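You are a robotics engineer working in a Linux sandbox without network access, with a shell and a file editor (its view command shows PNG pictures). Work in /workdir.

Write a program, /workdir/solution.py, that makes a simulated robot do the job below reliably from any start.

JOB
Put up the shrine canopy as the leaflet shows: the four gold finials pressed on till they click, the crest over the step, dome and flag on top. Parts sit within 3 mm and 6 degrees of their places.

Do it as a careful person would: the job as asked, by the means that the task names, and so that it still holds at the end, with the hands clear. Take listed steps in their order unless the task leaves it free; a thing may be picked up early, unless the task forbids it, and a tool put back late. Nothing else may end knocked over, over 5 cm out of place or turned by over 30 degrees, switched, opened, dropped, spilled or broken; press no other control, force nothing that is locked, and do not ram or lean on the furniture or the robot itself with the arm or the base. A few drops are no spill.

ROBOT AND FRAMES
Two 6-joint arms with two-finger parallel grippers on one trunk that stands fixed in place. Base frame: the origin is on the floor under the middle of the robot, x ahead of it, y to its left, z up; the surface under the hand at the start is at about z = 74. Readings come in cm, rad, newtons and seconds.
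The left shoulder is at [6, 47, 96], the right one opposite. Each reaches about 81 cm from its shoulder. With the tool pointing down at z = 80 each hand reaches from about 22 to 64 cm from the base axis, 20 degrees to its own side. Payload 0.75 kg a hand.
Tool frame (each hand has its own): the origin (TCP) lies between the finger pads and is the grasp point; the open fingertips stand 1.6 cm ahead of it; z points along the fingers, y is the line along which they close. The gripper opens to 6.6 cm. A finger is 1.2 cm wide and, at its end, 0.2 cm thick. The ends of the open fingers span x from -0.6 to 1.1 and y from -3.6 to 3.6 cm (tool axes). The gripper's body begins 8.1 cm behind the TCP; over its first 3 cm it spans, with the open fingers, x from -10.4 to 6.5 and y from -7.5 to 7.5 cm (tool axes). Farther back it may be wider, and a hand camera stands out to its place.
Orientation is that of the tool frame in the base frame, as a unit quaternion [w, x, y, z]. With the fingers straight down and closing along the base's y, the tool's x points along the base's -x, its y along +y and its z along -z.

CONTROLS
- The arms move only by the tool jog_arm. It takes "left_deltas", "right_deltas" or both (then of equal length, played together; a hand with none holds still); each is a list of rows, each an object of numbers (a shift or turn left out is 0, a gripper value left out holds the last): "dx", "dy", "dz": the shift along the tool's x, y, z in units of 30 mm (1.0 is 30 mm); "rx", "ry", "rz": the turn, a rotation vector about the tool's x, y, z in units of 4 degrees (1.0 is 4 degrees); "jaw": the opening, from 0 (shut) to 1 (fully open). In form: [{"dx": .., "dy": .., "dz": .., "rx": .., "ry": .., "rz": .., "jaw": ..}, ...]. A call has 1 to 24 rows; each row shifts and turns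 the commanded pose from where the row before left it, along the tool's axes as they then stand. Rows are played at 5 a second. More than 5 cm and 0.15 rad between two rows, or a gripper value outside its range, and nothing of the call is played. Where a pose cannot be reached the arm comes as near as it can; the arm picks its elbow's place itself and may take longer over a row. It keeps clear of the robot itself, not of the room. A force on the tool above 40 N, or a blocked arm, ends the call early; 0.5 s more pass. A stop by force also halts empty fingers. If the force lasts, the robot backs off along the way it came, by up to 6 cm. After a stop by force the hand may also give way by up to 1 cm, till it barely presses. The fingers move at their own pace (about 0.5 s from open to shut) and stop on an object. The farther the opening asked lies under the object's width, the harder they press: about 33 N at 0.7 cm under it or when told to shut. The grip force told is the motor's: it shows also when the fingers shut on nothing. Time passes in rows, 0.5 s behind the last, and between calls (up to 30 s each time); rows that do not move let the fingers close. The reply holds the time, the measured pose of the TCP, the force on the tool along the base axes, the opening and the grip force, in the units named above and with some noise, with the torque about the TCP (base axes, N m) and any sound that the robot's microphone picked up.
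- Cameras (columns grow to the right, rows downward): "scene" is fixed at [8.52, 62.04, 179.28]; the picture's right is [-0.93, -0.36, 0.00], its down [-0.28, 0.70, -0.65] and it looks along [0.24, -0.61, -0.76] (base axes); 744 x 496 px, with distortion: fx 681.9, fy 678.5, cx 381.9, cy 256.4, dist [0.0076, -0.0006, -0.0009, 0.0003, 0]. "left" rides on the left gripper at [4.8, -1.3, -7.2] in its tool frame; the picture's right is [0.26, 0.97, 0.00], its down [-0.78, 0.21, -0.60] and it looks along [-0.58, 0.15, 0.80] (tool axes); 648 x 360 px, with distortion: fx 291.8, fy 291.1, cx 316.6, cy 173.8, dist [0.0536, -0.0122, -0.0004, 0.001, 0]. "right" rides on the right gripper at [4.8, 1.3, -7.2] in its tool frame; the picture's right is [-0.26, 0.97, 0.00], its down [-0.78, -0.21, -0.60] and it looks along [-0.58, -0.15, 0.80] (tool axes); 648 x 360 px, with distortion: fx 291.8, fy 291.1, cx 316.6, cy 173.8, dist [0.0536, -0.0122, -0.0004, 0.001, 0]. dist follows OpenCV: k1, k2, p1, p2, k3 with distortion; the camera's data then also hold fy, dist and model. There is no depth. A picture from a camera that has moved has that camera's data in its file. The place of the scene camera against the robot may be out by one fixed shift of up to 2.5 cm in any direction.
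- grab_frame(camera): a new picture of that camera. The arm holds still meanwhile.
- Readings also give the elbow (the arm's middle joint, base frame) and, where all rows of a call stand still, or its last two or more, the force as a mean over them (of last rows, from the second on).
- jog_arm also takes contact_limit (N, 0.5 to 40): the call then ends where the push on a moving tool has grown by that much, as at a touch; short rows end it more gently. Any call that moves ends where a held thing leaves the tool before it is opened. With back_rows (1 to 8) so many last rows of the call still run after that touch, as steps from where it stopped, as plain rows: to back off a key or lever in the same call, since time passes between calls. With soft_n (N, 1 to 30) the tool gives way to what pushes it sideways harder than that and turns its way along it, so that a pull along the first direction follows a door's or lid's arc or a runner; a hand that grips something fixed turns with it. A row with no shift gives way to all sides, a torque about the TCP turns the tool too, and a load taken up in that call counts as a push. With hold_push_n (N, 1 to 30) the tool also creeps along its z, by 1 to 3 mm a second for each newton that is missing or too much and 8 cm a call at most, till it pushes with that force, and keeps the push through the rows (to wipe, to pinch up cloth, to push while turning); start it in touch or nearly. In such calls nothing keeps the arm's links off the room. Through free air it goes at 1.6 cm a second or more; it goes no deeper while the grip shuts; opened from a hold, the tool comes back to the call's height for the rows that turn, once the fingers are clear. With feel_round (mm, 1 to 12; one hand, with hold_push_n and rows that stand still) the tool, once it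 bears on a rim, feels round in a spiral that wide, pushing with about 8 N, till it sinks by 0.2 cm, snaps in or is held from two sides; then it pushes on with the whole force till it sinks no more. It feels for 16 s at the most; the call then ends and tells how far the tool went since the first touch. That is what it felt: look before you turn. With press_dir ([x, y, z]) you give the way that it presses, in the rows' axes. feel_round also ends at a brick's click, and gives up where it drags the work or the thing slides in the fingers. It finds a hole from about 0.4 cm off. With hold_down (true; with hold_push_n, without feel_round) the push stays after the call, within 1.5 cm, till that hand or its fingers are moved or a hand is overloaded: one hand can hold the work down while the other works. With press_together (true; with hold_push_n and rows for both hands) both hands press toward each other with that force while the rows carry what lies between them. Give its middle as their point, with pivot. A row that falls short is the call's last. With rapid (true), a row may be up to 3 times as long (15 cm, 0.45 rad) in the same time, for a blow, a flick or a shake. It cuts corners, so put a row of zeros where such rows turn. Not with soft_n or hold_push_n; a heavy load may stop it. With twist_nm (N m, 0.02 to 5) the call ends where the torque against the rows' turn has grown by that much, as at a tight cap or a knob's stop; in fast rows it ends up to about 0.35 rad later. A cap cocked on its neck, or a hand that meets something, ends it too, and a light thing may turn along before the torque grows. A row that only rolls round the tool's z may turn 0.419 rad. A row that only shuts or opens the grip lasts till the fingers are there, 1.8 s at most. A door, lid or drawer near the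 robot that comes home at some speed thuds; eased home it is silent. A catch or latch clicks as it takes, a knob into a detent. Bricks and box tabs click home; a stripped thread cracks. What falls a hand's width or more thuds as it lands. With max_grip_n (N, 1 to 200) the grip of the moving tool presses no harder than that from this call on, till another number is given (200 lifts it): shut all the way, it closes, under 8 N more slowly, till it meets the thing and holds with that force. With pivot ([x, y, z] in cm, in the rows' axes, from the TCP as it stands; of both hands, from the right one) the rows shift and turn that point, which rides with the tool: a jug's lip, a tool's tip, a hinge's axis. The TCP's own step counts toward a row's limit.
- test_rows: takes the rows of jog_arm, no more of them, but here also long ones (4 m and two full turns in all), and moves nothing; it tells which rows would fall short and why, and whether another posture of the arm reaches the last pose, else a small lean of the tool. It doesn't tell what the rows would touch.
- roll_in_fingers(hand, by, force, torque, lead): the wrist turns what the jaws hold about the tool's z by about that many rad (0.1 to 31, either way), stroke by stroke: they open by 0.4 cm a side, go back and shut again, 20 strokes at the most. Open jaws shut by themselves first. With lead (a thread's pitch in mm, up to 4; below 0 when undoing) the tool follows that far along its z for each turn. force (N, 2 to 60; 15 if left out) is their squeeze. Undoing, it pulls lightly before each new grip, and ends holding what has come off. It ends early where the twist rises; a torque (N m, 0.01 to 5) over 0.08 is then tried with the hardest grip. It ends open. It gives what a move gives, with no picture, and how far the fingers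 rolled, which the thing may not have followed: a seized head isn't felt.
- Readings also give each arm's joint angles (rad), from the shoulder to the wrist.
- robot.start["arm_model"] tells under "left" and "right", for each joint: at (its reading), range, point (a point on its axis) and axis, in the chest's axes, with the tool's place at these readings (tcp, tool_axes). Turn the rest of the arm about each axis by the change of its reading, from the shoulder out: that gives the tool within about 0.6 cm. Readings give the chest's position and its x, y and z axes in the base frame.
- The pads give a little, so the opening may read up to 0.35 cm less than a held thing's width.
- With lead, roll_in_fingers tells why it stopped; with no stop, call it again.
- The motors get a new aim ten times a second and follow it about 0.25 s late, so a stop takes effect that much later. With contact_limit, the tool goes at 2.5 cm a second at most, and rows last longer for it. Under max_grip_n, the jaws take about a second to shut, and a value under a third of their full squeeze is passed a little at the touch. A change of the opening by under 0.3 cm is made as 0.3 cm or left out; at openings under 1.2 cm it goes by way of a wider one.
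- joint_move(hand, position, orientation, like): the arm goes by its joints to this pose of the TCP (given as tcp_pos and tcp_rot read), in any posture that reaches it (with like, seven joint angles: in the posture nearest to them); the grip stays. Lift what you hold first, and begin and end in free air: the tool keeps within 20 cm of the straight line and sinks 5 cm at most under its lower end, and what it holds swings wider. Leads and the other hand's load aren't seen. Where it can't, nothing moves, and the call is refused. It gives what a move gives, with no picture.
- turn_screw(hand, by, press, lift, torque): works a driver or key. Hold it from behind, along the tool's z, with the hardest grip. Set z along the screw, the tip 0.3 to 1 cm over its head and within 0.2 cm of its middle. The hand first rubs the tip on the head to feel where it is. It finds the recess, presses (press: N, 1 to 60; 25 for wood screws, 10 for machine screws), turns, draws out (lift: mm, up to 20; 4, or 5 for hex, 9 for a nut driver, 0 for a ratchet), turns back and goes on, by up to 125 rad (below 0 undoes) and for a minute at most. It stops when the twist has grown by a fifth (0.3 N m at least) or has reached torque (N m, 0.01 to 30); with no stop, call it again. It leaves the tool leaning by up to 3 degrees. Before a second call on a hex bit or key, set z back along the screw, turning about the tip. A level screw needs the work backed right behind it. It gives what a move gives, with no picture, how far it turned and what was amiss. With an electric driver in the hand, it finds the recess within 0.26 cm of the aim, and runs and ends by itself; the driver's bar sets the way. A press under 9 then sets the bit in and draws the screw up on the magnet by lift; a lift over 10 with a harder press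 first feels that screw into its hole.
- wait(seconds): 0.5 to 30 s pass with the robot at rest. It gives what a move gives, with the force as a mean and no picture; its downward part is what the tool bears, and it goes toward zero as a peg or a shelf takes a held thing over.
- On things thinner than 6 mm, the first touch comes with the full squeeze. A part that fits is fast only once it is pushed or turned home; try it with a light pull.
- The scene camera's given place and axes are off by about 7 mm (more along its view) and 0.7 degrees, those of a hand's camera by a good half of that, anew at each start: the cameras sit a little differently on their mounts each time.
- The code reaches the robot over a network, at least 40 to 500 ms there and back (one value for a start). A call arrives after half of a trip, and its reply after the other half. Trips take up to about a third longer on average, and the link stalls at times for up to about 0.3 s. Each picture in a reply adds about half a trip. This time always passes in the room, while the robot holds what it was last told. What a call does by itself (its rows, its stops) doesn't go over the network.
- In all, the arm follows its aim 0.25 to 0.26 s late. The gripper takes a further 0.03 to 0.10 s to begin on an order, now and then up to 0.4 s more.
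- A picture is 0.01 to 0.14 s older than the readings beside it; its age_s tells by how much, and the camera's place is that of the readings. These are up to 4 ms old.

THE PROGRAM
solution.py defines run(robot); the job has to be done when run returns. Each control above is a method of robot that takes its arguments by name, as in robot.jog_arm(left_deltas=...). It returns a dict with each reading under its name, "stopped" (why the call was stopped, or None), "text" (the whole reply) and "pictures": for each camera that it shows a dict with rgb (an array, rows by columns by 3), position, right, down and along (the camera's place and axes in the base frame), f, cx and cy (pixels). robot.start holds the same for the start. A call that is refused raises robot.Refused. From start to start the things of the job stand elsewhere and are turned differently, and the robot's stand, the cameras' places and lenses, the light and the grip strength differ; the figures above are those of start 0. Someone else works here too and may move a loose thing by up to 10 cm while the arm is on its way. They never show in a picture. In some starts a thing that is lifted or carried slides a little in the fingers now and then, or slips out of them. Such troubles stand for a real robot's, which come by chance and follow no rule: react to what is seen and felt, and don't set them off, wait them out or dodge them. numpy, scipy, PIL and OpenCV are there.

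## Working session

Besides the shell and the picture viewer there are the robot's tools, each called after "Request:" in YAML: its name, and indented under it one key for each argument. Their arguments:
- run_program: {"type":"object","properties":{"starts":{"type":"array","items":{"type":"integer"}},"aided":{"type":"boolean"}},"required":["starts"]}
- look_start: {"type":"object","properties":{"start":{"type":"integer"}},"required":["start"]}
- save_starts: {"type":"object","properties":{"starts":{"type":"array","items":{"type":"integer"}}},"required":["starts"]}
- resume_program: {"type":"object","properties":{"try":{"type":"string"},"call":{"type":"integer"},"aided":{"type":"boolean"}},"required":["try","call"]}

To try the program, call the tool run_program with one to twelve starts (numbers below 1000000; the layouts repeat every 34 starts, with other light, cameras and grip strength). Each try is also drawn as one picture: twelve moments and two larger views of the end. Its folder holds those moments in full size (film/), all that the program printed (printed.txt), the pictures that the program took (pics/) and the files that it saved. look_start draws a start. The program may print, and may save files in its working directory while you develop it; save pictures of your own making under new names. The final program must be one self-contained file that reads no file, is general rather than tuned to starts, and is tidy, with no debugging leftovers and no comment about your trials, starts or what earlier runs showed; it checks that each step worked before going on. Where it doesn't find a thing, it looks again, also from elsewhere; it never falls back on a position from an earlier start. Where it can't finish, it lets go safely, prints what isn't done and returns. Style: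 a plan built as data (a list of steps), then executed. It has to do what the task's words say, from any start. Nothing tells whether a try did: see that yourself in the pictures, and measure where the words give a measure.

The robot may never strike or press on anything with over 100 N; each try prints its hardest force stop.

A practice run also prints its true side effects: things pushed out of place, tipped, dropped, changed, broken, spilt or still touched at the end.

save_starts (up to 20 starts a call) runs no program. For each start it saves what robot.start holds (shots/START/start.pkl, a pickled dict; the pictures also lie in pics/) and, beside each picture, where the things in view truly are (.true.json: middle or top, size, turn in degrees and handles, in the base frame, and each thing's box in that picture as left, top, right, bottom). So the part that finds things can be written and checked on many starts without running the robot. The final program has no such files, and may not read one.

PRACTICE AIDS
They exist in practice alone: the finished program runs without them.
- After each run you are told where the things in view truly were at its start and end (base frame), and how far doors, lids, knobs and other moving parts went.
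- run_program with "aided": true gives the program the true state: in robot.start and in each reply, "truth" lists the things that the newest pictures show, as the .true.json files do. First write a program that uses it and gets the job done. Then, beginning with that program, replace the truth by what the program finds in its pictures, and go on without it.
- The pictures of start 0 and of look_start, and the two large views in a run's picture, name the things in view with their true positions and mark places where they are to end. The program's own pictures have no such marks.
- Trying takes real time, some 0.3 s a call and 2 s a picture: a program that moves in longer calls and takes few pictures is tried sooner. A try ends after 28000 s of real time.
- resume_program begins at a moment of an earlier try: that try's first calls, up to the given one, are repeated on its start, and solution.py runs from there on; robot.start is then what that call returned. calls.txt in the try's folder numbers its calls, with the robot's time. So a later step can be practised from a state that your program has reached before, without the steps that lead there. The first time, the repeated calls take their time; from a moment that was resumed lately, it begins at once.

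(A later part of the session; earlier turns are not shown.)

View /workdir/tmp/m1.png

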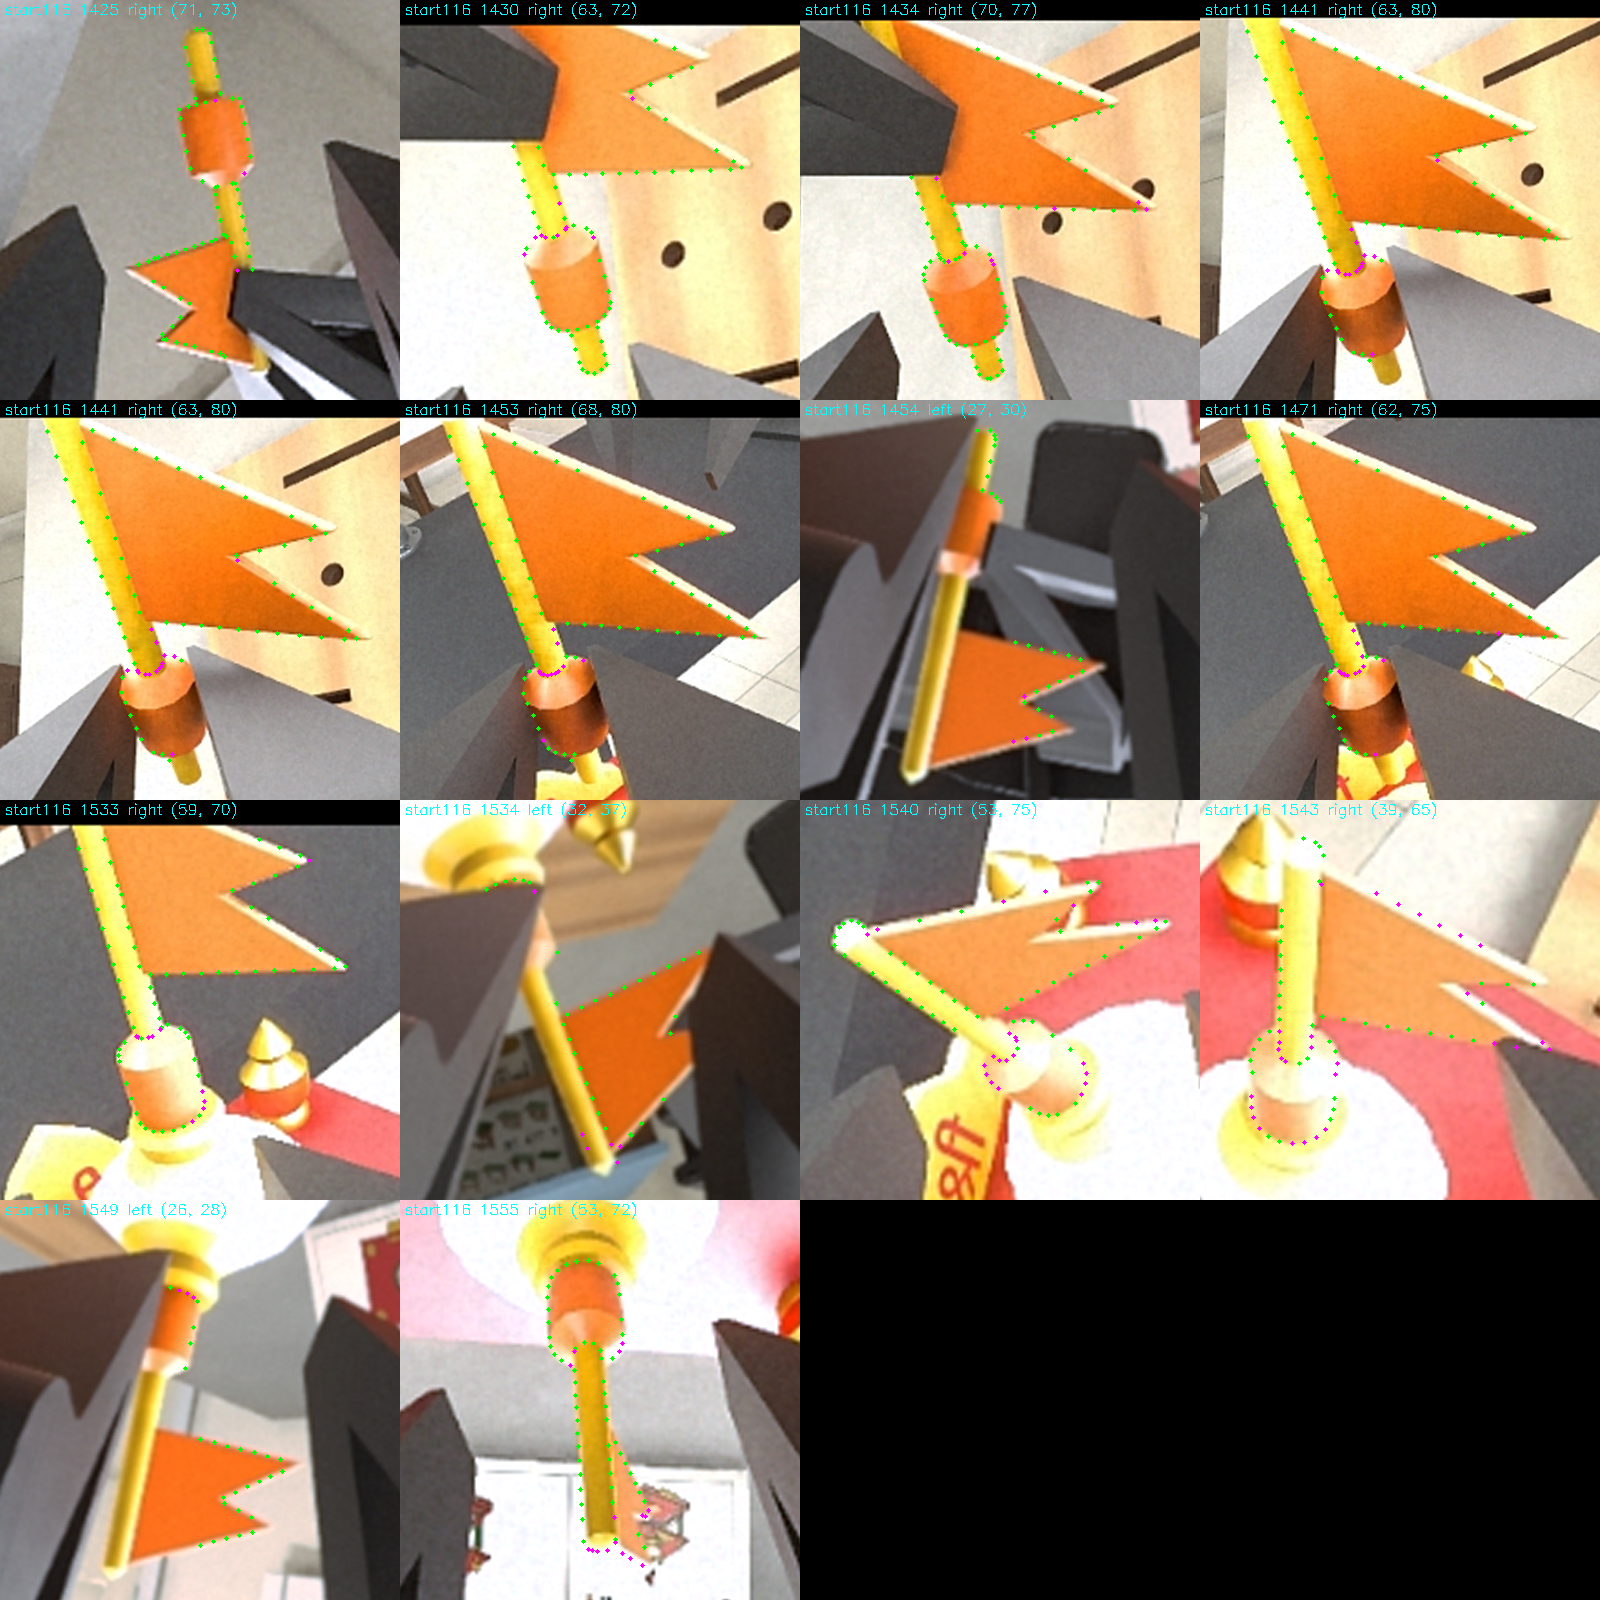

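```bash
cd /workdir && python3 tmp/z2.py 036_start116:dome:{1374,1378,1381,1396,1400,1404,1411,1417}
```

```text
(no output)
```

View /workdir/tmp/m1.png

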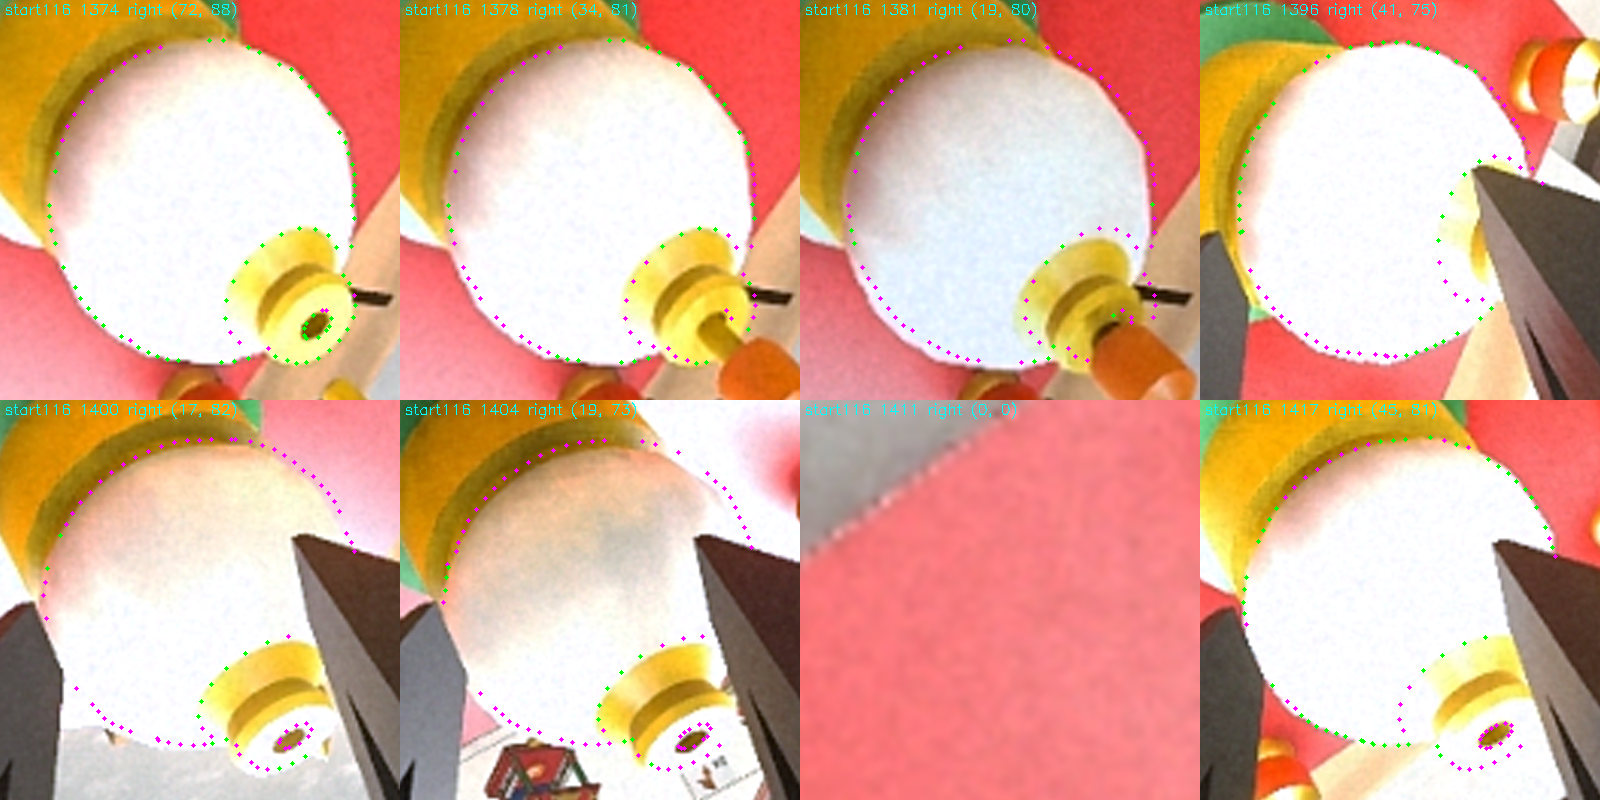

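```bash
cd /workdir && ls && wc -l src/*.py && cat src/40_world.py src/45_finding.py
```

```text
dev
pics
runs
shots
solution.py
src
start0
tmp
    43 src/00_head.py
   119 src/10_maths.py
   193 src/20_shapes.py
   244 src/30_vision.py
   330 src/40_world.py
   122 src/45_finding.py
   130 src/50_room.py
   208 src/60_rig.py
   140 src/65_scout.py
   149 src/70_grasps.py
   312 src/80_handling.py
   147 src/85_seating.py
   299 src/90_job.py
    61 src/95_plan.py
  2497 total
# ---------------------------------------------------------------- the model of the table

def spread(xy, z, lean, yaw):
    """Standard deviations of a pose; the two angles are in degrees."""
    return np.array([xy, xy, z, lean * DEG, lean * DEG, yaw * DEG])


JOINT_SPREAD = np.array([1.0, 1.0, 1.2, 2.0, 2.5, 2.5]) * DEG
MOUNT_SPREAD = spread(0.35, 0.35, 0.35, 0.35)
WOBBLE_SPREAD = spread(0.07, 0.07, 0.12, 0.12)
MODEL_SPREAD = spread(0.012, 0.015, 0.1, 0.1)
SEATED = spread(0.04, 0.03, 0.5, 0.6)
ON_TABLE = spread(0.3, 0.03, 0.1, 1.5)
PUSHED = spread(1.5, 0.01, 0.01, 6)
SLID = np.array([0.5, 0.05, 0.6, 2 * DEG, 9 * DEG, 2 * DEG])
SLID_FLAT = SLID * (1, 0.3, 1, 0.15, 1, 0.15)
NOWHERE = shift(0, 0, -1000)


@dataclass(eq=False)
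class Thing:
    """A body in the model. Its pose is relative to its parent: a thing, a hand or None.

    A part that is known to sit in its place in the shrine has that place as its seat.
    A finial that has snapped home is fast.
    """
    name: str
    pose: np.ndarray
    parent: object
    index: int
    seat: np.ndarray = None
    last_seen: np.ndarray = None
    fast: bool = False

    @property
    def shape(self):
        return SHAPES[self.name]

    @property
    def state(self):
        return slice(self.index, self.index + 6)

    @property
    def root(self):
        return self.parent.root if isinstance(self.parent, Thing) else self

    @property
    def lost(self):
        return self.root.pose[2, 3] < -500

    @property
    def slide(self):
        """How far it may have moved unnoticed: on the table, or in the fingers, which keep a plate flat."""
        return PUSHED if self.parent is None else SLID_FLAT if self.name in PLATES else SLID

    def edge_on(self, hand):
        """Whether it is a plate in this hand, whose camera then cannot tell if it slides."""
        return self.name in PLATES and self.parent == hand


class World:
    """Kalman filter over the arms' errors and the poses of all things.

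    An arm's errors are its joint offsets, its camera's mount, and a small wobble of the
    tool that holds only near the posture in which it was measured.
    """

    def __init__(self, start):
        self.joints, self.gap = {}, {}
        self.read(start)
        self.lens = {h: Lens(start["pictures"][h], forward(h, self.joints[h])) for h in HANDS}
        self.errors = {h: np.zeros((3, 6)) for h in HANDS}
        self.measured_at = dict(self.joints)
        self.cov = np.diag(np.tile(np.r_[JOINT_SPREAD, MOUNT_SPREAD, WOBBLE_SPREAD], 2) ** 2)
        self.things = []
        for name, parts in KIT.items():
            holder = self.add(name, NOWHERE, None)
            for part, x, y in parts:
                self.add(part, shift(x, y, TRAY_TOP), holder)

    def read(self, reply):
        """Take over a reply's readings; the tool's pose is read finer than the joints."""
        for hand in HANDS:
            joints = np.delete(reply[f"{hand}_joint angles"], 2)
            tool = shift(reply[f"{hand}_tcp_pos"])
            tool[:3, :3] = Rotation.from_quat(np.roll(reply[f"{hand}_tcp_rot"], -1)).as_matrix()
            self.joints[hand] = self.refine(hand, joints, tool)
            self.gap[hand] = reply[f"{hand}_finger_gap"]

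    @staticmethod
    def refine(hand, joints, tool):
        weight = 1 / spread(0.012, 0.012, 0.04, 0.04)
        matrix = np.vstack([jacobian(hand, joints) * weight[:, None], np.eye(6) / 0.0006])
        miss = to_twist(inv(forward(hand, joints)) @ tool) * weight
        return joints + np.linalg.lstsq(matrix, np.r_[miss, np.zeros(6)], rcond=None)[0]

    # -- poses

    def wobble_kept(self, hand):
        return np.exp(-norm(self.joints[hand] - self.measured_at[hand]) / 0.5)

    def tool(self, hand):
        offsets, _, wobble = self.errors[hand]
        return forward(hand, self.joints[hand] + offsets) @ from_twist(wobble * self.wobble_kept(hand))

    def mount(self, hand):
        return self.lens[hand].mount @ from_twist(self.errors[hand][1])

    def camera(self, hand):
        return self.tool(hand) @ self.mount(hand)

    def pose(self, frame):
        if isinstance(frame, Thing):
            return self.pose(frame.parent) @ frame.pose
        return np.eye(4) if frame is None else self.tool(frame)

    def motion(self, frame):
        """Twist of a thing or tool, in the base frame, for each number of the state."""
        if isinstance(frame, Thing):
            matrix = self.motion(frame.parent)
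            matrix[:, frame.state] = adjoint(self.pose(frame))
            return matrix
        matrix = np.zeros((6, len(self.cov)))
        if frame is not None:
            at, outer = 18 * HANDS.index(frame), adjoint(self.tool(frame))
            matrix[:, at:at + 6] = outer @ jacobian(frame, self.joints[frame] + self.errors[frame][0])
            matrix[:, at + 12:at + 18] = outer
        return matrix

    def doubt(self, thing, other, point=(0, 0, 0)):
        """Standard deviations, in the thing's axes, of one of its points against another frame."""
        matrix = adjoint(inv(self.pose(thing) @ shift(point))) @ (self.motion(thing) - self.motion(other))
        return np.sqrt(np.diag(matrix @ self.cov @ matrix.T))

    def named(self, name):
        return next(thing for thing in self.things if thing.name == name)

    def trays_x(self):
        return np.mean([self.named(name).pose[0, 3] for name in BOARDS[:2]])

    def blind(self):
        return any(self.named(name).lost for name in BOARDS)

    def family(self, frame):
        """A thing, or what a hand holds, with all that stands on it."""
        members = [frame] if isinstance(frame, Thing) else []
        return members + [m for thing in self.things if thing.parent == frame for m in self.family(thing)]

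    def robot_shapes(self, hand):
        return arm_shapes(links(hand, self.joints[hand] + self.errors[hand][0]) + [self.tool(hand)], self.gap[hand])

    def placed(self, things):
        return [(thing.shape, self.pose(thing)) for thing in things if not thing.lost]

    # -- changes

    def add(self, name, pose, parent):
        thing = Thing(name, pose, parent, len(self.cov))
        self.cov = np.pad(self.cov, (0, 6))
        self.things.append(thing)
        self.put(thing, pose, parent, SEATED)
        return thing

    def lose(self, thing):
        thing.last_seen = self.pose(thing)[:2, 3]
        self.put(thing, NOWHERE, None, SEATED)

    def put(self, thing, pose, parent, sigma):
        """Give the thing a new pose, and forget the old one."""
        thing.pose, thing.parent, thing.seat = pose, parent, None
        self.cov[thing.state] = self.cov[:, thing.state] = 0
        self.loosen(thing, sigma)

    def loosen(self, thing, sigma):
        """The thing may have moved by so much in its parent's axes; in a hand, about the TCP. The flag also rolls."""
        matrix = adjoint(inv(thing.pose) @ shift(thing.pose[:3, 3] * (thing.parent not in HANDS)))
        self.cov[thing.state, thing.state] += matrix @ np.diag(sigma ** 2) @ matrix.T
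        if thing.name == "flag" and thing.parent in HANDS:
            self.cov[thing.index + 5, thing.index + 5] += sigma[4] ** 2

    def settle_wobble(self):
        for k, hand in enumerate(HANDS):
            kept, part = self.wobble_kept(hand), slice(18 * k + 12, 18 * k + 18)
            self.errors[hand][2] *= kept
            self.cov[part] *= kept
            self.cov[:, part] *= kept
            self.cov[part, part] += np.diag((1.01 - kept ** 2) * WOBBLE_SPREAD ** 2)
            self.measured_at[hand] = self.joints[hand]

    def snapshot(self):
        return {h: e.copy() for h, e in self.errors.items()}, {t: t.pose for t in self.things}, self.cov.copy()

    def restore(self, snapshot, change=None):
        errors, poses, cov = snapshot
        self.cov = cov.copy()
        change = np.zeros(len(cov)) if change is None else change
        for k, hand in enumerate(HANDS):
            self.errors[hand] = errors[hand] + change[18 * k:18 * k + 18].reshape(3, 6)
        for thing, pose in poses.items():
            thing.pose = pose @ from_twist(change[thing.state])

    # -- measuring

    def in_camera(self, hand, things):
        """The things, and after them the robot, as shapes in the camera's frame."""
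        back = inv(self.camera(hand))
        placed = self.placed(things) + self.robot_shapes(hand)[:2] + self.robot_shapes(OTHER[hand])
        return [(shape, back @ pose) for shape, pose in placed]

    def in_sight(self, hand):
        """The things that a camera may see, and how each moves against it with the state."""
        camera, at = self.camera(hand), 18 * HANDS.index(hand)
        middles = [apply(inv(camera) @ self.pose(t), [t.shape.middle])[0] for t in self.things]
        things = [t for t, m in zip(self.things, middles)
                  if not t.lost and (m[2] * np.array([1.2, 0.7]) + 1.6 * t.shape.radius > np.abs(m[:2])).all()]
        eye = self.motion(hand)
        eye[:, at + 6:at + 12] = adjoint(camera)
        return things, [adjoint(inv(self.pose(t))) @ (self.motion(t) - eye) for t in things]

    def update(self, view):
        """Fit the model to a fresh picture. What has moved on the table or in a hand is sought nearby."""
        self.settle_wobble()
        prior = self.snapshot()
        seen = self.fit_most(view)
        for thing in self.things:
            matched, expected = self.tally(seen, thing)
            if thing.root is thing and not thing.edge_on(view.hand) and expected >= 12 and matched < 0.65 * expected:
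                fitted = self.snapshot()
                self.restore(prior)
                self.loosen(thing, thing.slide)
                loose, again = self.snapshot(), self.fit_most(view)
                better, of = self.tally(again, thing)
                if better > max(matched + 0.2 * expected, 0.6 * of, 14):
                    prior, seen = loose, again
                else:
                    self.restore(fitted)
        return seen

    def tally(self, seen, thing):
        return np.sum([seen.get(member, (0, 0)) for member in self.family(thing)], 0)

    def fit_most(self, view):
        """Fit, leaving out what doesn't match; returns (edge points matched, expected) for each thing."""
        prior, left_out = self.snapshot(), {}
        for _ in range(3):
            self.restore(prior)
            seen = self.fit(view, prior, left_out)
            wrong = {t: n for t, n in seen.items() if n[1] >= 8 and n[0] < 0.3 * n[1]}
            if not wrong:
                break
            left_out.update(wrong)
        return {**seen, **left_out}

    def align(self, view, things, maps, left_out):
        """A first change of the state, by colours alone, where edges may be far from their places."""
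        placed = self.in_camera(view.hand, things)
        edges = visible_edges(view.lens, placed, len(things))
        pixels, normals, moves = edges.drawn(view.lens, placed)
        values, vectors = np.linalg.eigh(self.cov)
        root = vectors * np.sqrt(np.abs(values))
        moves = moves @ (np.array(maps) @ root)[edges.owners]
        counted = np.array([thing not in left_out for thing in things])[edges.owners]
        unsure = np.nonzero(counted & (norm(moves, axis=(1, 2)) > 3))[0]
        if len(unsure) < 10:
            return np.zeros(len(root))
        some = unsure[::1 + len(unsure) // 250]
        return root @ view.search(pixels[some], normals[some], edges.sides[some], moves[some], 700)[0]

    def fit(self, view, prior, left_out):
        """Iterated Kalman update from the edges in a picture."""
        lens, cov = view.lens, prior[2]
        things, maps = self.in_sight(view.hand)
        if not things:
            return {}
        change, seen, drawn, limit = self.align(view, things, maps, left_out), {}, None, 9.0
        self.restore(prior, change)
        while True:
            placed = self.in_camera(view.hand, things)
            where = lens.project(apply(np.array([pose for _, pose in placed]), [(0, 0, 0), (0, 0, 5), (4, 0, 0)]))
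            if drawn is None or np.abs(where - drawn)[:len(things)].max() > 2.5:
                edges, drawn = visible_edges(lens, placed, len(things)), where
            if not len(edges.owners):
                return seen
            pixels, normals, moves = edges.drawn(lens, placed)
            rows = np.einsum("ni,nij->nj", normals, moves)
            doubts = np.array([m @ cov @ m.T for m in maps])[edges.owners]
            reach = np.minimum(2 + 2.5 * np.sqrt(np.abs(np.einsum("ni,nij,nj->n", rows, doubts, rows))), limit)
            offsets = view.find_edges(pixels, normals, edges.sides, reach)
            found, offsets = np.isfinite(offsets), np.nan_to_num(offsets)
            groups = [(k, np.nonzero(edges.owners == k)[0]) for k, t in enumerate(things) if t not in left_out]
            misses, before = offsets.copy(), change
            for scale in (2.0, 4.0, 5.0):
                weights = found / (np.maximum(0.5, reach / scale) ** 2 + misses ** 2)
                info, pull = np.zeros_like(cov), np.zeros(len(cov))
                for k, mine in groups:
                    own = rows[mine].T * weights[mine] @ rows[mine]
                    soften = maps[k].T @ inv(np.eye(6) + own * MODEL_SPREAD ** 2)
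                    info += soften @ own @ maps[k]
                    pull += soften @ (rows[mine].T @ (weights * offsets)[mine] + own @ maps[k] @ before)
                after = np.linalg.solve(np.eye(len(cov)) + cov @ info, cov)
                change = after @ pull
                steps = np.array([m @ (change - before) for m in maps])
                misses = offsets - (rows * steps[edges.owners]).sum(1)
            self.restore(prior, change)
            self.cov = (after + after.T) / 2
            seen = {things[k]: (int((found & (np.abs(misses) < 1.2))[mine].sum()), len(mine)) for k, mine in groups}
            if limit <= 2.5:
                return seen
            limit = max(2.5, 0.62 * reach.max())

    def foresee(self, hand, joints, thing, other, point):
        """The doubt that would be left after a picture from another posture."""
        kept, now, measured_at = self.snapshot(), self.joints[hand], dict(self.measured_at)
        self.joints[hand] = joints - self.errors[hand][0]
        self.settle_wobble()
        things, maps = self.in_sight(hand)
        if thing in things:
            placed, info = self.in_camera(hand, things), np.zeros_like(self.cov)
            edges = visible_edges(self.lens[hand], placed, len(things))
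            rows = np.einsum("ni,nij->nj", *edges.drawn(self.lens[hand], placed)[1:])
            for k, matrix in enumerate(maps):
                own = rows[edges.owners == k].T @ rows[edges.owners == k]
                info += matrix.T @ inv(np.eye(6) + own * MODEL_SPREAD ** 2) @ own @ matrix
            self.cov = np.linalg.solve(np.eye(len(info)) + self.cov @ info, self.cov)
        doubt = self.doubt(thing, other, point)
        self.joints[hand], self.measured_at = now, measured_at
        self.restore(kept)
        return doubt


# ---------------------------------------------------------------- finding things

# The colour by which a thing is first spotted, and the tilts (degrees) at which it can rest.
KEY_COLOUR = {"parts tray": WOOD, "roof tray": WOOD, "plinth": RED, "roof": RED, "screen": BLUE, "railing": WHITE,
              "crest": YELLOW, "pillar": GREEN, "finial": YELLOW, "dome": YELLOW, "flag": ORANGE}
TILTS = {"screen": (90, -90, 0), "railing": (90, 0), "crest": (90, -90, 0), "pillar": (90, 0), "finial": (90, 0),
         "dome": (0, 123), "flag": (96, -96, 0)}


def plate_play(depth):
    """A plate may lean in its slot, hang in it by one corner, or stand beside it."""
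    half = shift(0, 0, depth / 2)
    return np.concatenate([inv(half) @ turn(0, np.arange(-12, 13, 3) * DEG) @ half,
                           half @ turn(1, np.array([-12, -6, 6, 12]) * DEG),
                           shift(0, np.linspace(-0.8, 0.8, 5), depth)]), spread(0.08, 0.1, 1.5, 1.5)


# Other poses that a thing can have in its place and that look much alike, and how exact each such guess is.
PLAY = {"flag": (turn(2, np.arange(24, 340, 12) * DEG), spread(0.05, 0.05, 3, 5)),
        "plinth": (turn(2, np.array([180 * DEG])), spread(0.3, 0.02, 0.05, 2)),
        "screen": plate_play(1.4), "railing": plate_play(1.4), "crest": plate_play(1.0)}
IN_GRIP = np.array([shift(x, 0, z) @ turn(1, swing * DEG)
                    for x, z, swing in product((-1.2, 0, 1.2), (-1.2, 0, 1.2), range(-30, 31, 15))])


def resting_poses(name):
    """Ways to rest on a surface, with the key colour over the origin; and the height of that colour."""
    shape = SHAPES[name]
    for tilt in TILTS.get(name, (0,)):
        pose = turn(0, tilt * DEG)
        middle = apply(pose, shape.balls[shape.colours == KEY_COLOUR[name], :3])
        middle = middle[middle[:, 2] > middle[:, 2].mean() - 0.5].mean(0)
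        lowest = apply(pose, shape.corners)[:, 2].min()
        step = 360 if name in TURNED and tilt == 0 else 20
        yield turn(2, np.arange(0, 360, step) * DEG) @ shift(-middle[0], -middle[1], -lowest) @ pose, middle[2] - lowest


def seeds(world, view, thing, height):
    """Places on the table or a board with much of the thing's key colour that nothing else explains."""
    key, camera = KEY_COLOUR[thing.name], world.camera(view.hand)
    fit = np.maximum(view.colours[..., key], view.colours[..., YELLOW] * (key == ORANGE))
    cells = np.argwhere(fit > 0.5)
    cells = cells[RNG.permutation(len(cells))[:6000]]
    rays = view.lens.rays(2.0 * cells[:, ::-1] + 0.5)
    things = [t for t in world.things if not t.lost]
    depth, colour, owner = Scene(world.in_camera(view.hand, things)).cast(rays)
    rays = rays @ camera[:3, :3].T
    on_board = np.isin(owner, [k for k, t in enumerate(things) if t.name in BOARDS + ("roof",)])
    unexplained = view.colours[cells[:, 0], cells[:, 1], colour] < 0.5
    unexplained |= (colour == WOOD) & (fit[tuple(cells.T)] > 0.9) & (key != WOOD)
    free = (owner < 0) | on_board & unexplained
    floor = np.where(on_board, camera[2, 3] + np.where(on_board, depth, 0) * rays[:, 2], TABLE)
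    depth = (floor + height - camera[2, 3]) / np.minimum(rays[:, 2], -1e-3)
    points = np.c_[camera[:2, 3] + depth[:, None] * rays[:, :2], floor]
    low, high = (15, 80) if world.blind() else world.trays_x() + np.array([-25, 25])
    on_table = (points[:, 0] > low) & (points[:, 0] < high) & (np.abs(points[:, 1]) < 90)
    points = points[free & on_table & (depth < 75)][:700]
    apart = norm(points[:, None] - points, axis=2) / (0.8 * thing.shape.radius)
    left = np.ones(len(points), bool)
    for _ in range(4):
        if left.sum() < 5:
            return
        near = left & (apart[(np.exp(-apart ** 2) @ left * left).argmax()] < 1)
        left &= ~near
        yield np.r_[points[near, :2].mean(0), np.median(points[near, 2])]


def worth_of(matched, expected):
    return matched - 1.2 * (expected - matched)


def clearly_better(matched, expected):
    return max(15, worth_of(matched, expected) + 0.4 * expected + 5)


def try_poses(world, view, thing, poses, sigma, to_beat):
    """Fit a thing from each of some poses, and keep the best fit that beats a worth; returns what that matched."""
    before, best, family = world.snapshot(), (None, {}), world.family(thing)
    for pose in poses:
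        world.put(thing, pose, thing.parent, sigma)
        seen = world.fit(view, world.snapshot(), [t for t in world.things if t not in family])
        worth = worth_of(*world.tally(seen, thing))
        if worth > to_beat:
            best, to_beat = (world.snapshot(), seen), worth
        world.restore(before)
    world.restore(best[0] or before)
    return best[1]


def follow_in_grip(world, view, part, matched, expected):
    """Seek a held part that a picture doesn't bear out in other poses between the fingers; returns what matched."""
    if part.edge_on(view.hand) or expected < 25 or matched > (0.55 if part.name == "flag" else 0.34) * expected:
        return {}
    poses = np.concatenate([IN_GRIP @ part.pose] + [part.pose @ PLAY["flag"][0]] * (part.name == "flag"))
    return try_poses(world, view, part, poses, part.slide, clearly_better(matched, expected))


def locate(world, view, thing, to_beat=12):
    """Try to find a lost thing, with all that stands on it, in a picture that is already fitted."""
    back = inv(world.camera(view.hand))
    members = [(t.shape, inv(thing.pose) @ world.pose(t)) for t in world.family(thing)]
    others = world.in_camera(view.hand, world.things)
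    board, guesses = thing.name in BOARDS, []
    sigma = spread(0.25 * thing.shape.radius, 0.02 if board else 0.4, 0.05 if board else 5, 8)
    for poses, height in resting_poses(thing.name):
        for seed in seeds(world, view, thing, height):
            here = []
            for pose in shift(seed) @ poses:
                placed = [(shape, back @ pose @ own) for shape, own in members]
                edges = visible_edges(view.lens, placed + others, len(placed))
                if len(edges.owners) >= 20:
                    pixels, normals, moves = edges.drawn(view.lens, placed)
                    about = adjoint(inv(pose) @ shift(seed + (0, 0, height))) * sigma
                    moves = moves @ np.array([adjoint(inv(own)) @ about for _, own in members])[edges.owners]
                    some = slice(None, None, 1 + len(pixels) // 120)
                    draw, score = view.search(pixels[some], normals[some], edges.sides[some], moves[some], 120)
                    here.append((score * len(pixels) ** 0.5, pose @ from_twist(about @ draw)))
            guesses += sorted(here, key=lambda guess: -guess[0])[:4 if board else 2]
    poses = [pose for _, pose in sorted(guesses, key=lambda guess: -guess[0])[:4 if board else 20]]
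    return try_poses(world, view, thing, poses, sigma + spread(1.0 * board, 0, 0, 0), max(to_beat, 50 * board))
```

```bash
cd /workdir && cat src/65_scout.py src/85_seating.py
```

```text
# ---------------------------------------------------------------- looking round

class Scout(Rig):
    """Brings the cameras to where they are needed, and finds what is lost."""

    def __init__(self, robot):
        super().__init__(robot)
        self.visited, self.surveyed = {hand: [self.posture(hand)] for hand in HANDS}, False

    def viewpoints(self, hand, target, distances, steepness=-1.0, work=()):
        """Postures that show a point from different sides, and how awkward each is.

        They leave room for the other arm to bring its tool to the poses in work.
        """
        mount = self.world.mount(hand)
        turns = np.array([turn(2, way * DEG) @ turn(1, -tilt * DEG) @ DOWN @ turn(2, roll * DEG) for way, tilt, roll
                          in product(range(0, 360, 20), range(0, 106, 15), (-90, -45, 0, 45, 90, 160, 200))])
        foci = apply(mount, [(0, -0.15 * distance, distance) for distance in distances])
        tools = np.concatenate([shift(target) @ turns @ shift(-focus) for focus in foci])
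        sight = (tools @ mount)[:, :3, 3] - target
        joints, cost = solve(hand, tools)
        cost += 0.15 * np.abs(joints - self.posture(hand)).sum(1) + 5 * (joints[:, 2] < STRETCHED + 0.1)
        cost += np.where(unit(sight)[:, 2] > steepness, 0, np.inf)
        order = np.argsort(cost)[:min(400, np.isfinite(cost).sum())]
        if len(order):
            other = [shape for joints in solve(OTHER[hand], np.reshape(work, (-1, 4, 4)))[0]
                     for shape in arm_shapes(links(OTHER[hand], joints), FULL_GAP)]
            order = order[self.room(hand, other).at(joints[order]) > 2.4]
        cells = np.c_[heading(sight) // 0.7, unit(sight)[:, 2] // 0.3, norm(sight, axis=1) // 7][order]
        best = order[np.sort(np.unique(cells, axis=0, return_index=True)[1])]
        return joints[best], cost[best]

    def go_to_best(self, hand, postures, costs):
        for k in np.argsort(costs)[:3]:
            with suppress(NoWay):
                if norm(postures[k] - self.posture(hand)) > 0.01:
                    self.travel(hand, postures[k])
                return

    def watch(self, hand, thing, other, point=(0, 0, 0), stay=0.0, work=()):
        """Bring a camera to where it tells most about a point of a thing against another frame."""
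        world = self.world
        target = apply(world.pose(thing), [(np.array(point) + thing.shape.middle) / 2])[0]
        postures, costs = self.viewpoints(hand, target, (16, 23, 32, 45), work=work)
        postures, costs = np.vstack([self.posture(hand), postures[:24]]), np.r_[0, costs[:24] + 1]
        costs += np.where(norm(postures - postures[0], axis=1) < 0.3, stay, 0)
        kept = world.snapshot()
        world.loosen(thing, spread(0.2, 0.2, 2, 2))
        weights = (1, 1, 0.5, 3, 3, 0 if thing.name in TURNED else 4)
        doubts = [norm(world.foresee(hand, joints, thing, other, point) * weights) for joints in postures]
        world.restore(kept)
        self.go_to_best(hand, postures, np.log(doubts) + 0.06 * costs)

    def scan(self, hand, target, distance):
        """Look down on a point from a posture unlike the former ones, and seek there what is lost."""
        world = self.world
        self.park(OTHER[hand])
        postures, costs = self.viewpoints(hand, np.r_[target, TABLE], (distance, 1.25 * distance), 0.6)
        novelty = norm(postures[:, None] - self.visited[hand], axis=2).min(1)
        self.go_to_best(hand, postures, 0.5 * costs - np.minimum(novelty, 1.2))
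        self.visited[hand].append(self.posture(hand))
        self.look(hand)
        for thing in world.things:
            if thing.parent is None and thing.lost and (thing.name in BOARDS or not world.blind()):
                locate(world, self.view, thing)

    def nearest_hand(self, point):
        free = [hand for hand in HANDS if not self.held(hand)]
        return min(free, key=lambda hand: norm(SHOULDER[hand][:2] - point[:2]))

    def relocate(self, thing):
        """Take another pose for a thing if that suits the last picture clearly better; tell whether one did."""
        world, seen = self.world, {}
        before, tally = world.snapshot(), world.tally(self.sights[-1], thing)
        if thing.parent is None and thing.name not in BOARDS:
            world.put(thing, NOWHERE, None, SEATED)
            seen = locate(world, self.view, thing, max(20, 1.2 * worth_of(*tally) + 12))
            if not seen:
                world.restore(before)
        elif thing.name in PLAY and thing.parent not in HANDS:
            poses, sigma = PLAY[thing.name]
            seen = try_poses(world, self.view, thing, thing.pose @ poses, sigma, clearly_better(*tally))
        self.sights[-1].update(seen)
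        return bool(seen)

    def confirm(self, thing):
        """Look at a thing from other sides; tell whether it is where the model has it."""
        hand, votes = self.nearest_hand(self.world.pose(thing)[:, 3]), []
        self.park(OTHER[hand])
        while len(votes) < 4 and votes.count(True) < 2 and votes.count(False) < 2:
            self.watch(hand, thing, hand, stay=np.inf)
            self.look(hand)
            votes = [None] * (len(votes) + 1) if self.relocate(thing) else votes + [self.shows(thing)]
        votes[-1] = self.shows(thing)
        return votes.count(True) >= max(1, votes.count(False))

    def find(self, thing):
        """Make sure of a thing; if need be search the table for it, first where it was last."""
        world, misses = self.world, 0
        while thing.lost or not self.confirm(thing):
            if not thing.lost:
                near = thing.last_seen
                world.lose(thing)
                thing.last_seen = near if misses else thing.last_seen
            middle = 46 if world.blind() else world.trays_x()
            targets = [np.array([middle + x, y]) for x in (-12, 10) for y in (-20, -45, 5, -65, 30)]
            if thing.last_seen is not None:
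                targets = [thing.last_seen] * 3 + sorted(targets, key=lambda target: norm(target - thing.last_seen))
            if misses >= 2 * len(targets):
                raise Trouble(f"the {thing.name} is nowhere to be seen")
            target, misses = targets[misses % len(targets)], misses + 1
            self.scan(self.nearest_hand(target), target, 30)

    def survey(self):
        """Find all things; the views from many postures also tell the errors of the arms."""
        world = self.world
        if self.surveyed:
            return
        for hand in HANDS:
            self.park(hand)
        for hand, y in (("left", 25), ("left", 0), ("right", -20), ("right", -45)):
            self.scan(hand, (46, y), 42)
        for name in BOARDS:
            if world.named(name).lost:
                self.find(world.named(name))
        self.backdrop = shift(world.trays_x() + 17, 0, TABLE)
        for hand, tray in zip(HANDS[::-1], BOARDS[1::-1]):
            for name in (tray, "plinth") * 3:
                self.scan(hand, world.named(name).pose[:2, 3] - RNG.uniform((0, -5), (12, 5)), 28)
                self.relocate(world.named(name))
                if self.shows(world.named(name)) is False:
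                    self.find(world.named(name))
        for name in ("flag", "dome"):
            self.find(world.named(name))
            self.backdrop[0, 3] = max(self.backdrop[0, 3], world.named(name).pose[0, 3] + 8)
        roof = world.named("roof")  # It helps to tell how its tray is turned, but lies loose on it.
        world.put(roof, world.pose(roof), None, ON_TABLE)
        self.surveyed = True


# ---------------------------------------------------------------- seating a part

# Half the length of a plate's tab, and the tilt at which its first corner goes in.
TABS = {"screen": (5.0, 5 * DEG), "railing": (3.2, 7 * DEG), "crest": (2.0, 9 * DEG)}
# How far a finial stands above its seat until it is pressed home, and the forces for that.
CLICK, PUSHES = 0.18, (13, 17, 21, 25)
# Where a tip can wait, against the mouth of its hole, until the cameras have found it.
WAITING = np.array([(x, y, LIFT + z) for z, x, y in product((0, 2), (0, -1.2, 1.2), (0, -1.2, 1.2))])
# The cameras can be off by more than a hole forgives. A tip that keeps landing on the rim is aimed beside the hole:
# so far, and in a direction so much turned from that in which the watching camera looks.
SEARCH = [(0, 0)] * 3 + [(0.18 + 0.015 * k, 2.4 * k) for k in range(6)]


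class Seating:
    """Brings a held part's tip into its hole, under both cameras, and lowers it."""

    def __init__(self, rig, hand, part, base, seat):
        self.rig, self.world, self.hand, self.part, self.base, self.seat = rig, rig.world, hand, part, base, seat
        self.depth, self.drift = DEPTH[part.name], np.zeros(3)
        toward_hand = 1 if inv(part.pose)[0, 3] > 0 else -1
        for side in (toward_hand, -toward_hand):
            half, self.tilt = side * np.array(TABS.get(part.name, (0, 0)))
            self.tip, self.outward = np.array([half, 0, -self.depth]), np.sign(half)
            self.mouth = seat @ shift(half, 0, 0)
            self.feet = [(x, y, -self.depth) for x, y in (CORNERS if part.name == "roof" else ((half, 0), (-half, 0)))]
            joints, _ = solve(hand, self.seated())
            self.waiting, apart = solve(hand, self.tool_for(WAITING, self.tilt), joints)
            if apart[0] < 1.5:
                self.detours = np.where(apart < 1.5, norm(WAITING - WAITING[0], axis=1), np.inf)
                return
        raise NoWay(f"the place of the {part.name} is out of reach")

    def tool_for(self, place, tilt):
        """The tool's pose with the tip at a place against the mouth of the hole."""
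        tip = self.world.pose(self.base) @ self.mouth @ shift(place) @ turn(1, tilt)
        return tip @ shift(-self.tip) @ inv(self.part.pose)

    def seated(self):
        return self.tool_for((0, 0, -self.depth), 0)

    def now(self, points):
        return apply(inv(self.world.pose(self.base) @ self.mouth) @ self.world.pose(self.part), points)

    def tip_now(self):
        return self.now([self.tip])[0]

    def still_to_go(self):
        return self.now(self.feet)[:, 2].max() + self.depth

    def glide(self, place, tilt, step=1.0, push=0):
        self.rig.glide(self.hand, self.tool_for(place, tilt), step, apply(self.part.pose, [self.tip])[0], push)

    def slide(self, place):
        """Take the tip to a place without turning the hand."""
        step = (self.world.pose(self.base) @ self.seat)[:3, :3] @ (place - self.tip_now())
        self.rig.glide(self.hand, shift(step) @ self.world.tool(self.hand), 0.6)

    def measure(self, touched=True):
        if touched:
            self.world.loosen(self.part, SLIPPED)
            self.world.loosen(self.base.root, BUMPED)
        self.rig.look(self.hand, OTHER[self.hand])
        self.rig.insist(self.base, self.part)
        return self.tip_now()

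    def watch(self, stay):
        work = [self.seated(), self.seated() @ shift(0, 0, -BACK_OFF)]
        self.rig.watch(OTHER[self.hand], self.part, self.base, self.tip, stay, work)
        self.measure(False)

    def approach(self):
        rig, hand = self.rig, self.hand
        rig.park(OTHER[hand])
        room = rig.room(hand).at(self.waiting, 1.6)
        costs = 0.15 * self.detours + 0.3 * strain(hand, forward(hand, self.waiting)) - room
        rig.travel(hand, self.waiting[costs.argmin()])
        self.world.loosen(self.part, SLIPPED)
        rig.look(hand)
        self.watch(0.0)
        if np.isinf(rig.seating_turn(hand, self.part, Place(self.base, self.seat, np.eye(4)[None]))[1]):
            raise Trouble(f"the {self.part.name} has shifted in the fingers")
        if WAITING[costs.argmin(), :2].any():
            self.glide(WAITING[costs.argmin()] * (0, 0, 1), self.tilt)

    def aim_beside(self, distance, angle):
        """Take the mouth of the hole to lie a little off its place; a slot only crosswise."""
        mouth = self.seat @ shift(self.tip[0], 0, 0)
        sight = -(inv(self.world.pose(self.base) @ mouth) @ self.world.camera(OTHER[self.hand]))[:, 3]
        angle += heading(sight * (not self.outward, 1, 1, 1))
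        self.mouth = mouth @ shift(distance * np.cos(angle) * (not self.outward), distance * np.sin(angle), 0)

    def enter(self):
        """Lower the tip over the hole, steering as it goes; tell whether it went in."""
        over, across = np.array([-0.35 * self.outward, 0, 0]), (0.3 if self.outward else 1, 1, 0)
        self.glide(over + (0, 0, 1.2), self.tilt)
        self.measure(False)
        for height in (0.7, 0.35, 0.3):
            miss = self.tip_now() - over
            if norm(miss * across) > 0.07 or miss[2] > 0.6:
                self.slide(over + (0, 0, height))
        for depth in (0.5, 0.6, 0.75):
            self.slide(over - self.drift - (0, 0, depth))
            tip = self.measure()
            if tip[2] < -0.3 and (self.outward or self.still_to_go() < self.depth - 0.15):
                return True
            miss = (tip - over) * across
            self.drift = np.clip(self.drift + 0.35 * miss, -0.25, 0.25)
            if norm(miss) > 0.2 or self.rig.push_on(self.hand) > 10:
                break
        return False

    def level(self):
        """Slide a tab's corner to the end of its slot, then lower the other corner; tell whether it is still in."""
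        for _ in range(3):
            tip = self.tip_now()
            if tip[0] * self.outward > -0.05:
                break
            self.rig.nudge(self.hand, (self.world.pose(self.base) @ self.seat)[:3, 0] * (0.1 * self.outward - tip[0]))
            self.measure()
        self.glide((0.12 * self.outward, 0, np.clip(self.tip_now()[2], -0.6, -0.4)), 0, 0.25)
        return self.measure()[2] < -0.15

    def lower(self):
        """Lower the part step by step, with a light push where it stalls; tell whether it came down."""
        stalls, rest = 0, CLICK if self.part.name == "finial" else 0
        while self.still_to_go() > rest + 0.12 and stalls < 3 and (not stalls or self.rig.push_on(self.hand) < 13):
            before = self.still_to_go()
            self.glide((0, 0, max(rest - 0.12, before - 0.9) - self.depth), 0, 0.4, 3 * stalls)
            self.measure()
            stalls += self.still_to_go() > before - 0.12
        return self.still_to_go() < 0.55

    def run(self):
        self.approach()
        misses = 0
        for attempt in range(len(SEARCH)):
            self.aim_beside(*SEARCH[misses])
            if not self.enter():
                misses += 1
            elif (not self.outward or self.level()) and self.lower():
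                return
            self.slide(self.tip_now() * (1, 1, 0) + (0, 0, 1.8))
            if attempt in (1, 5):
                self.watch(np.inf)
        raise Trouble(f"the {self.part.name} does not go in")
```

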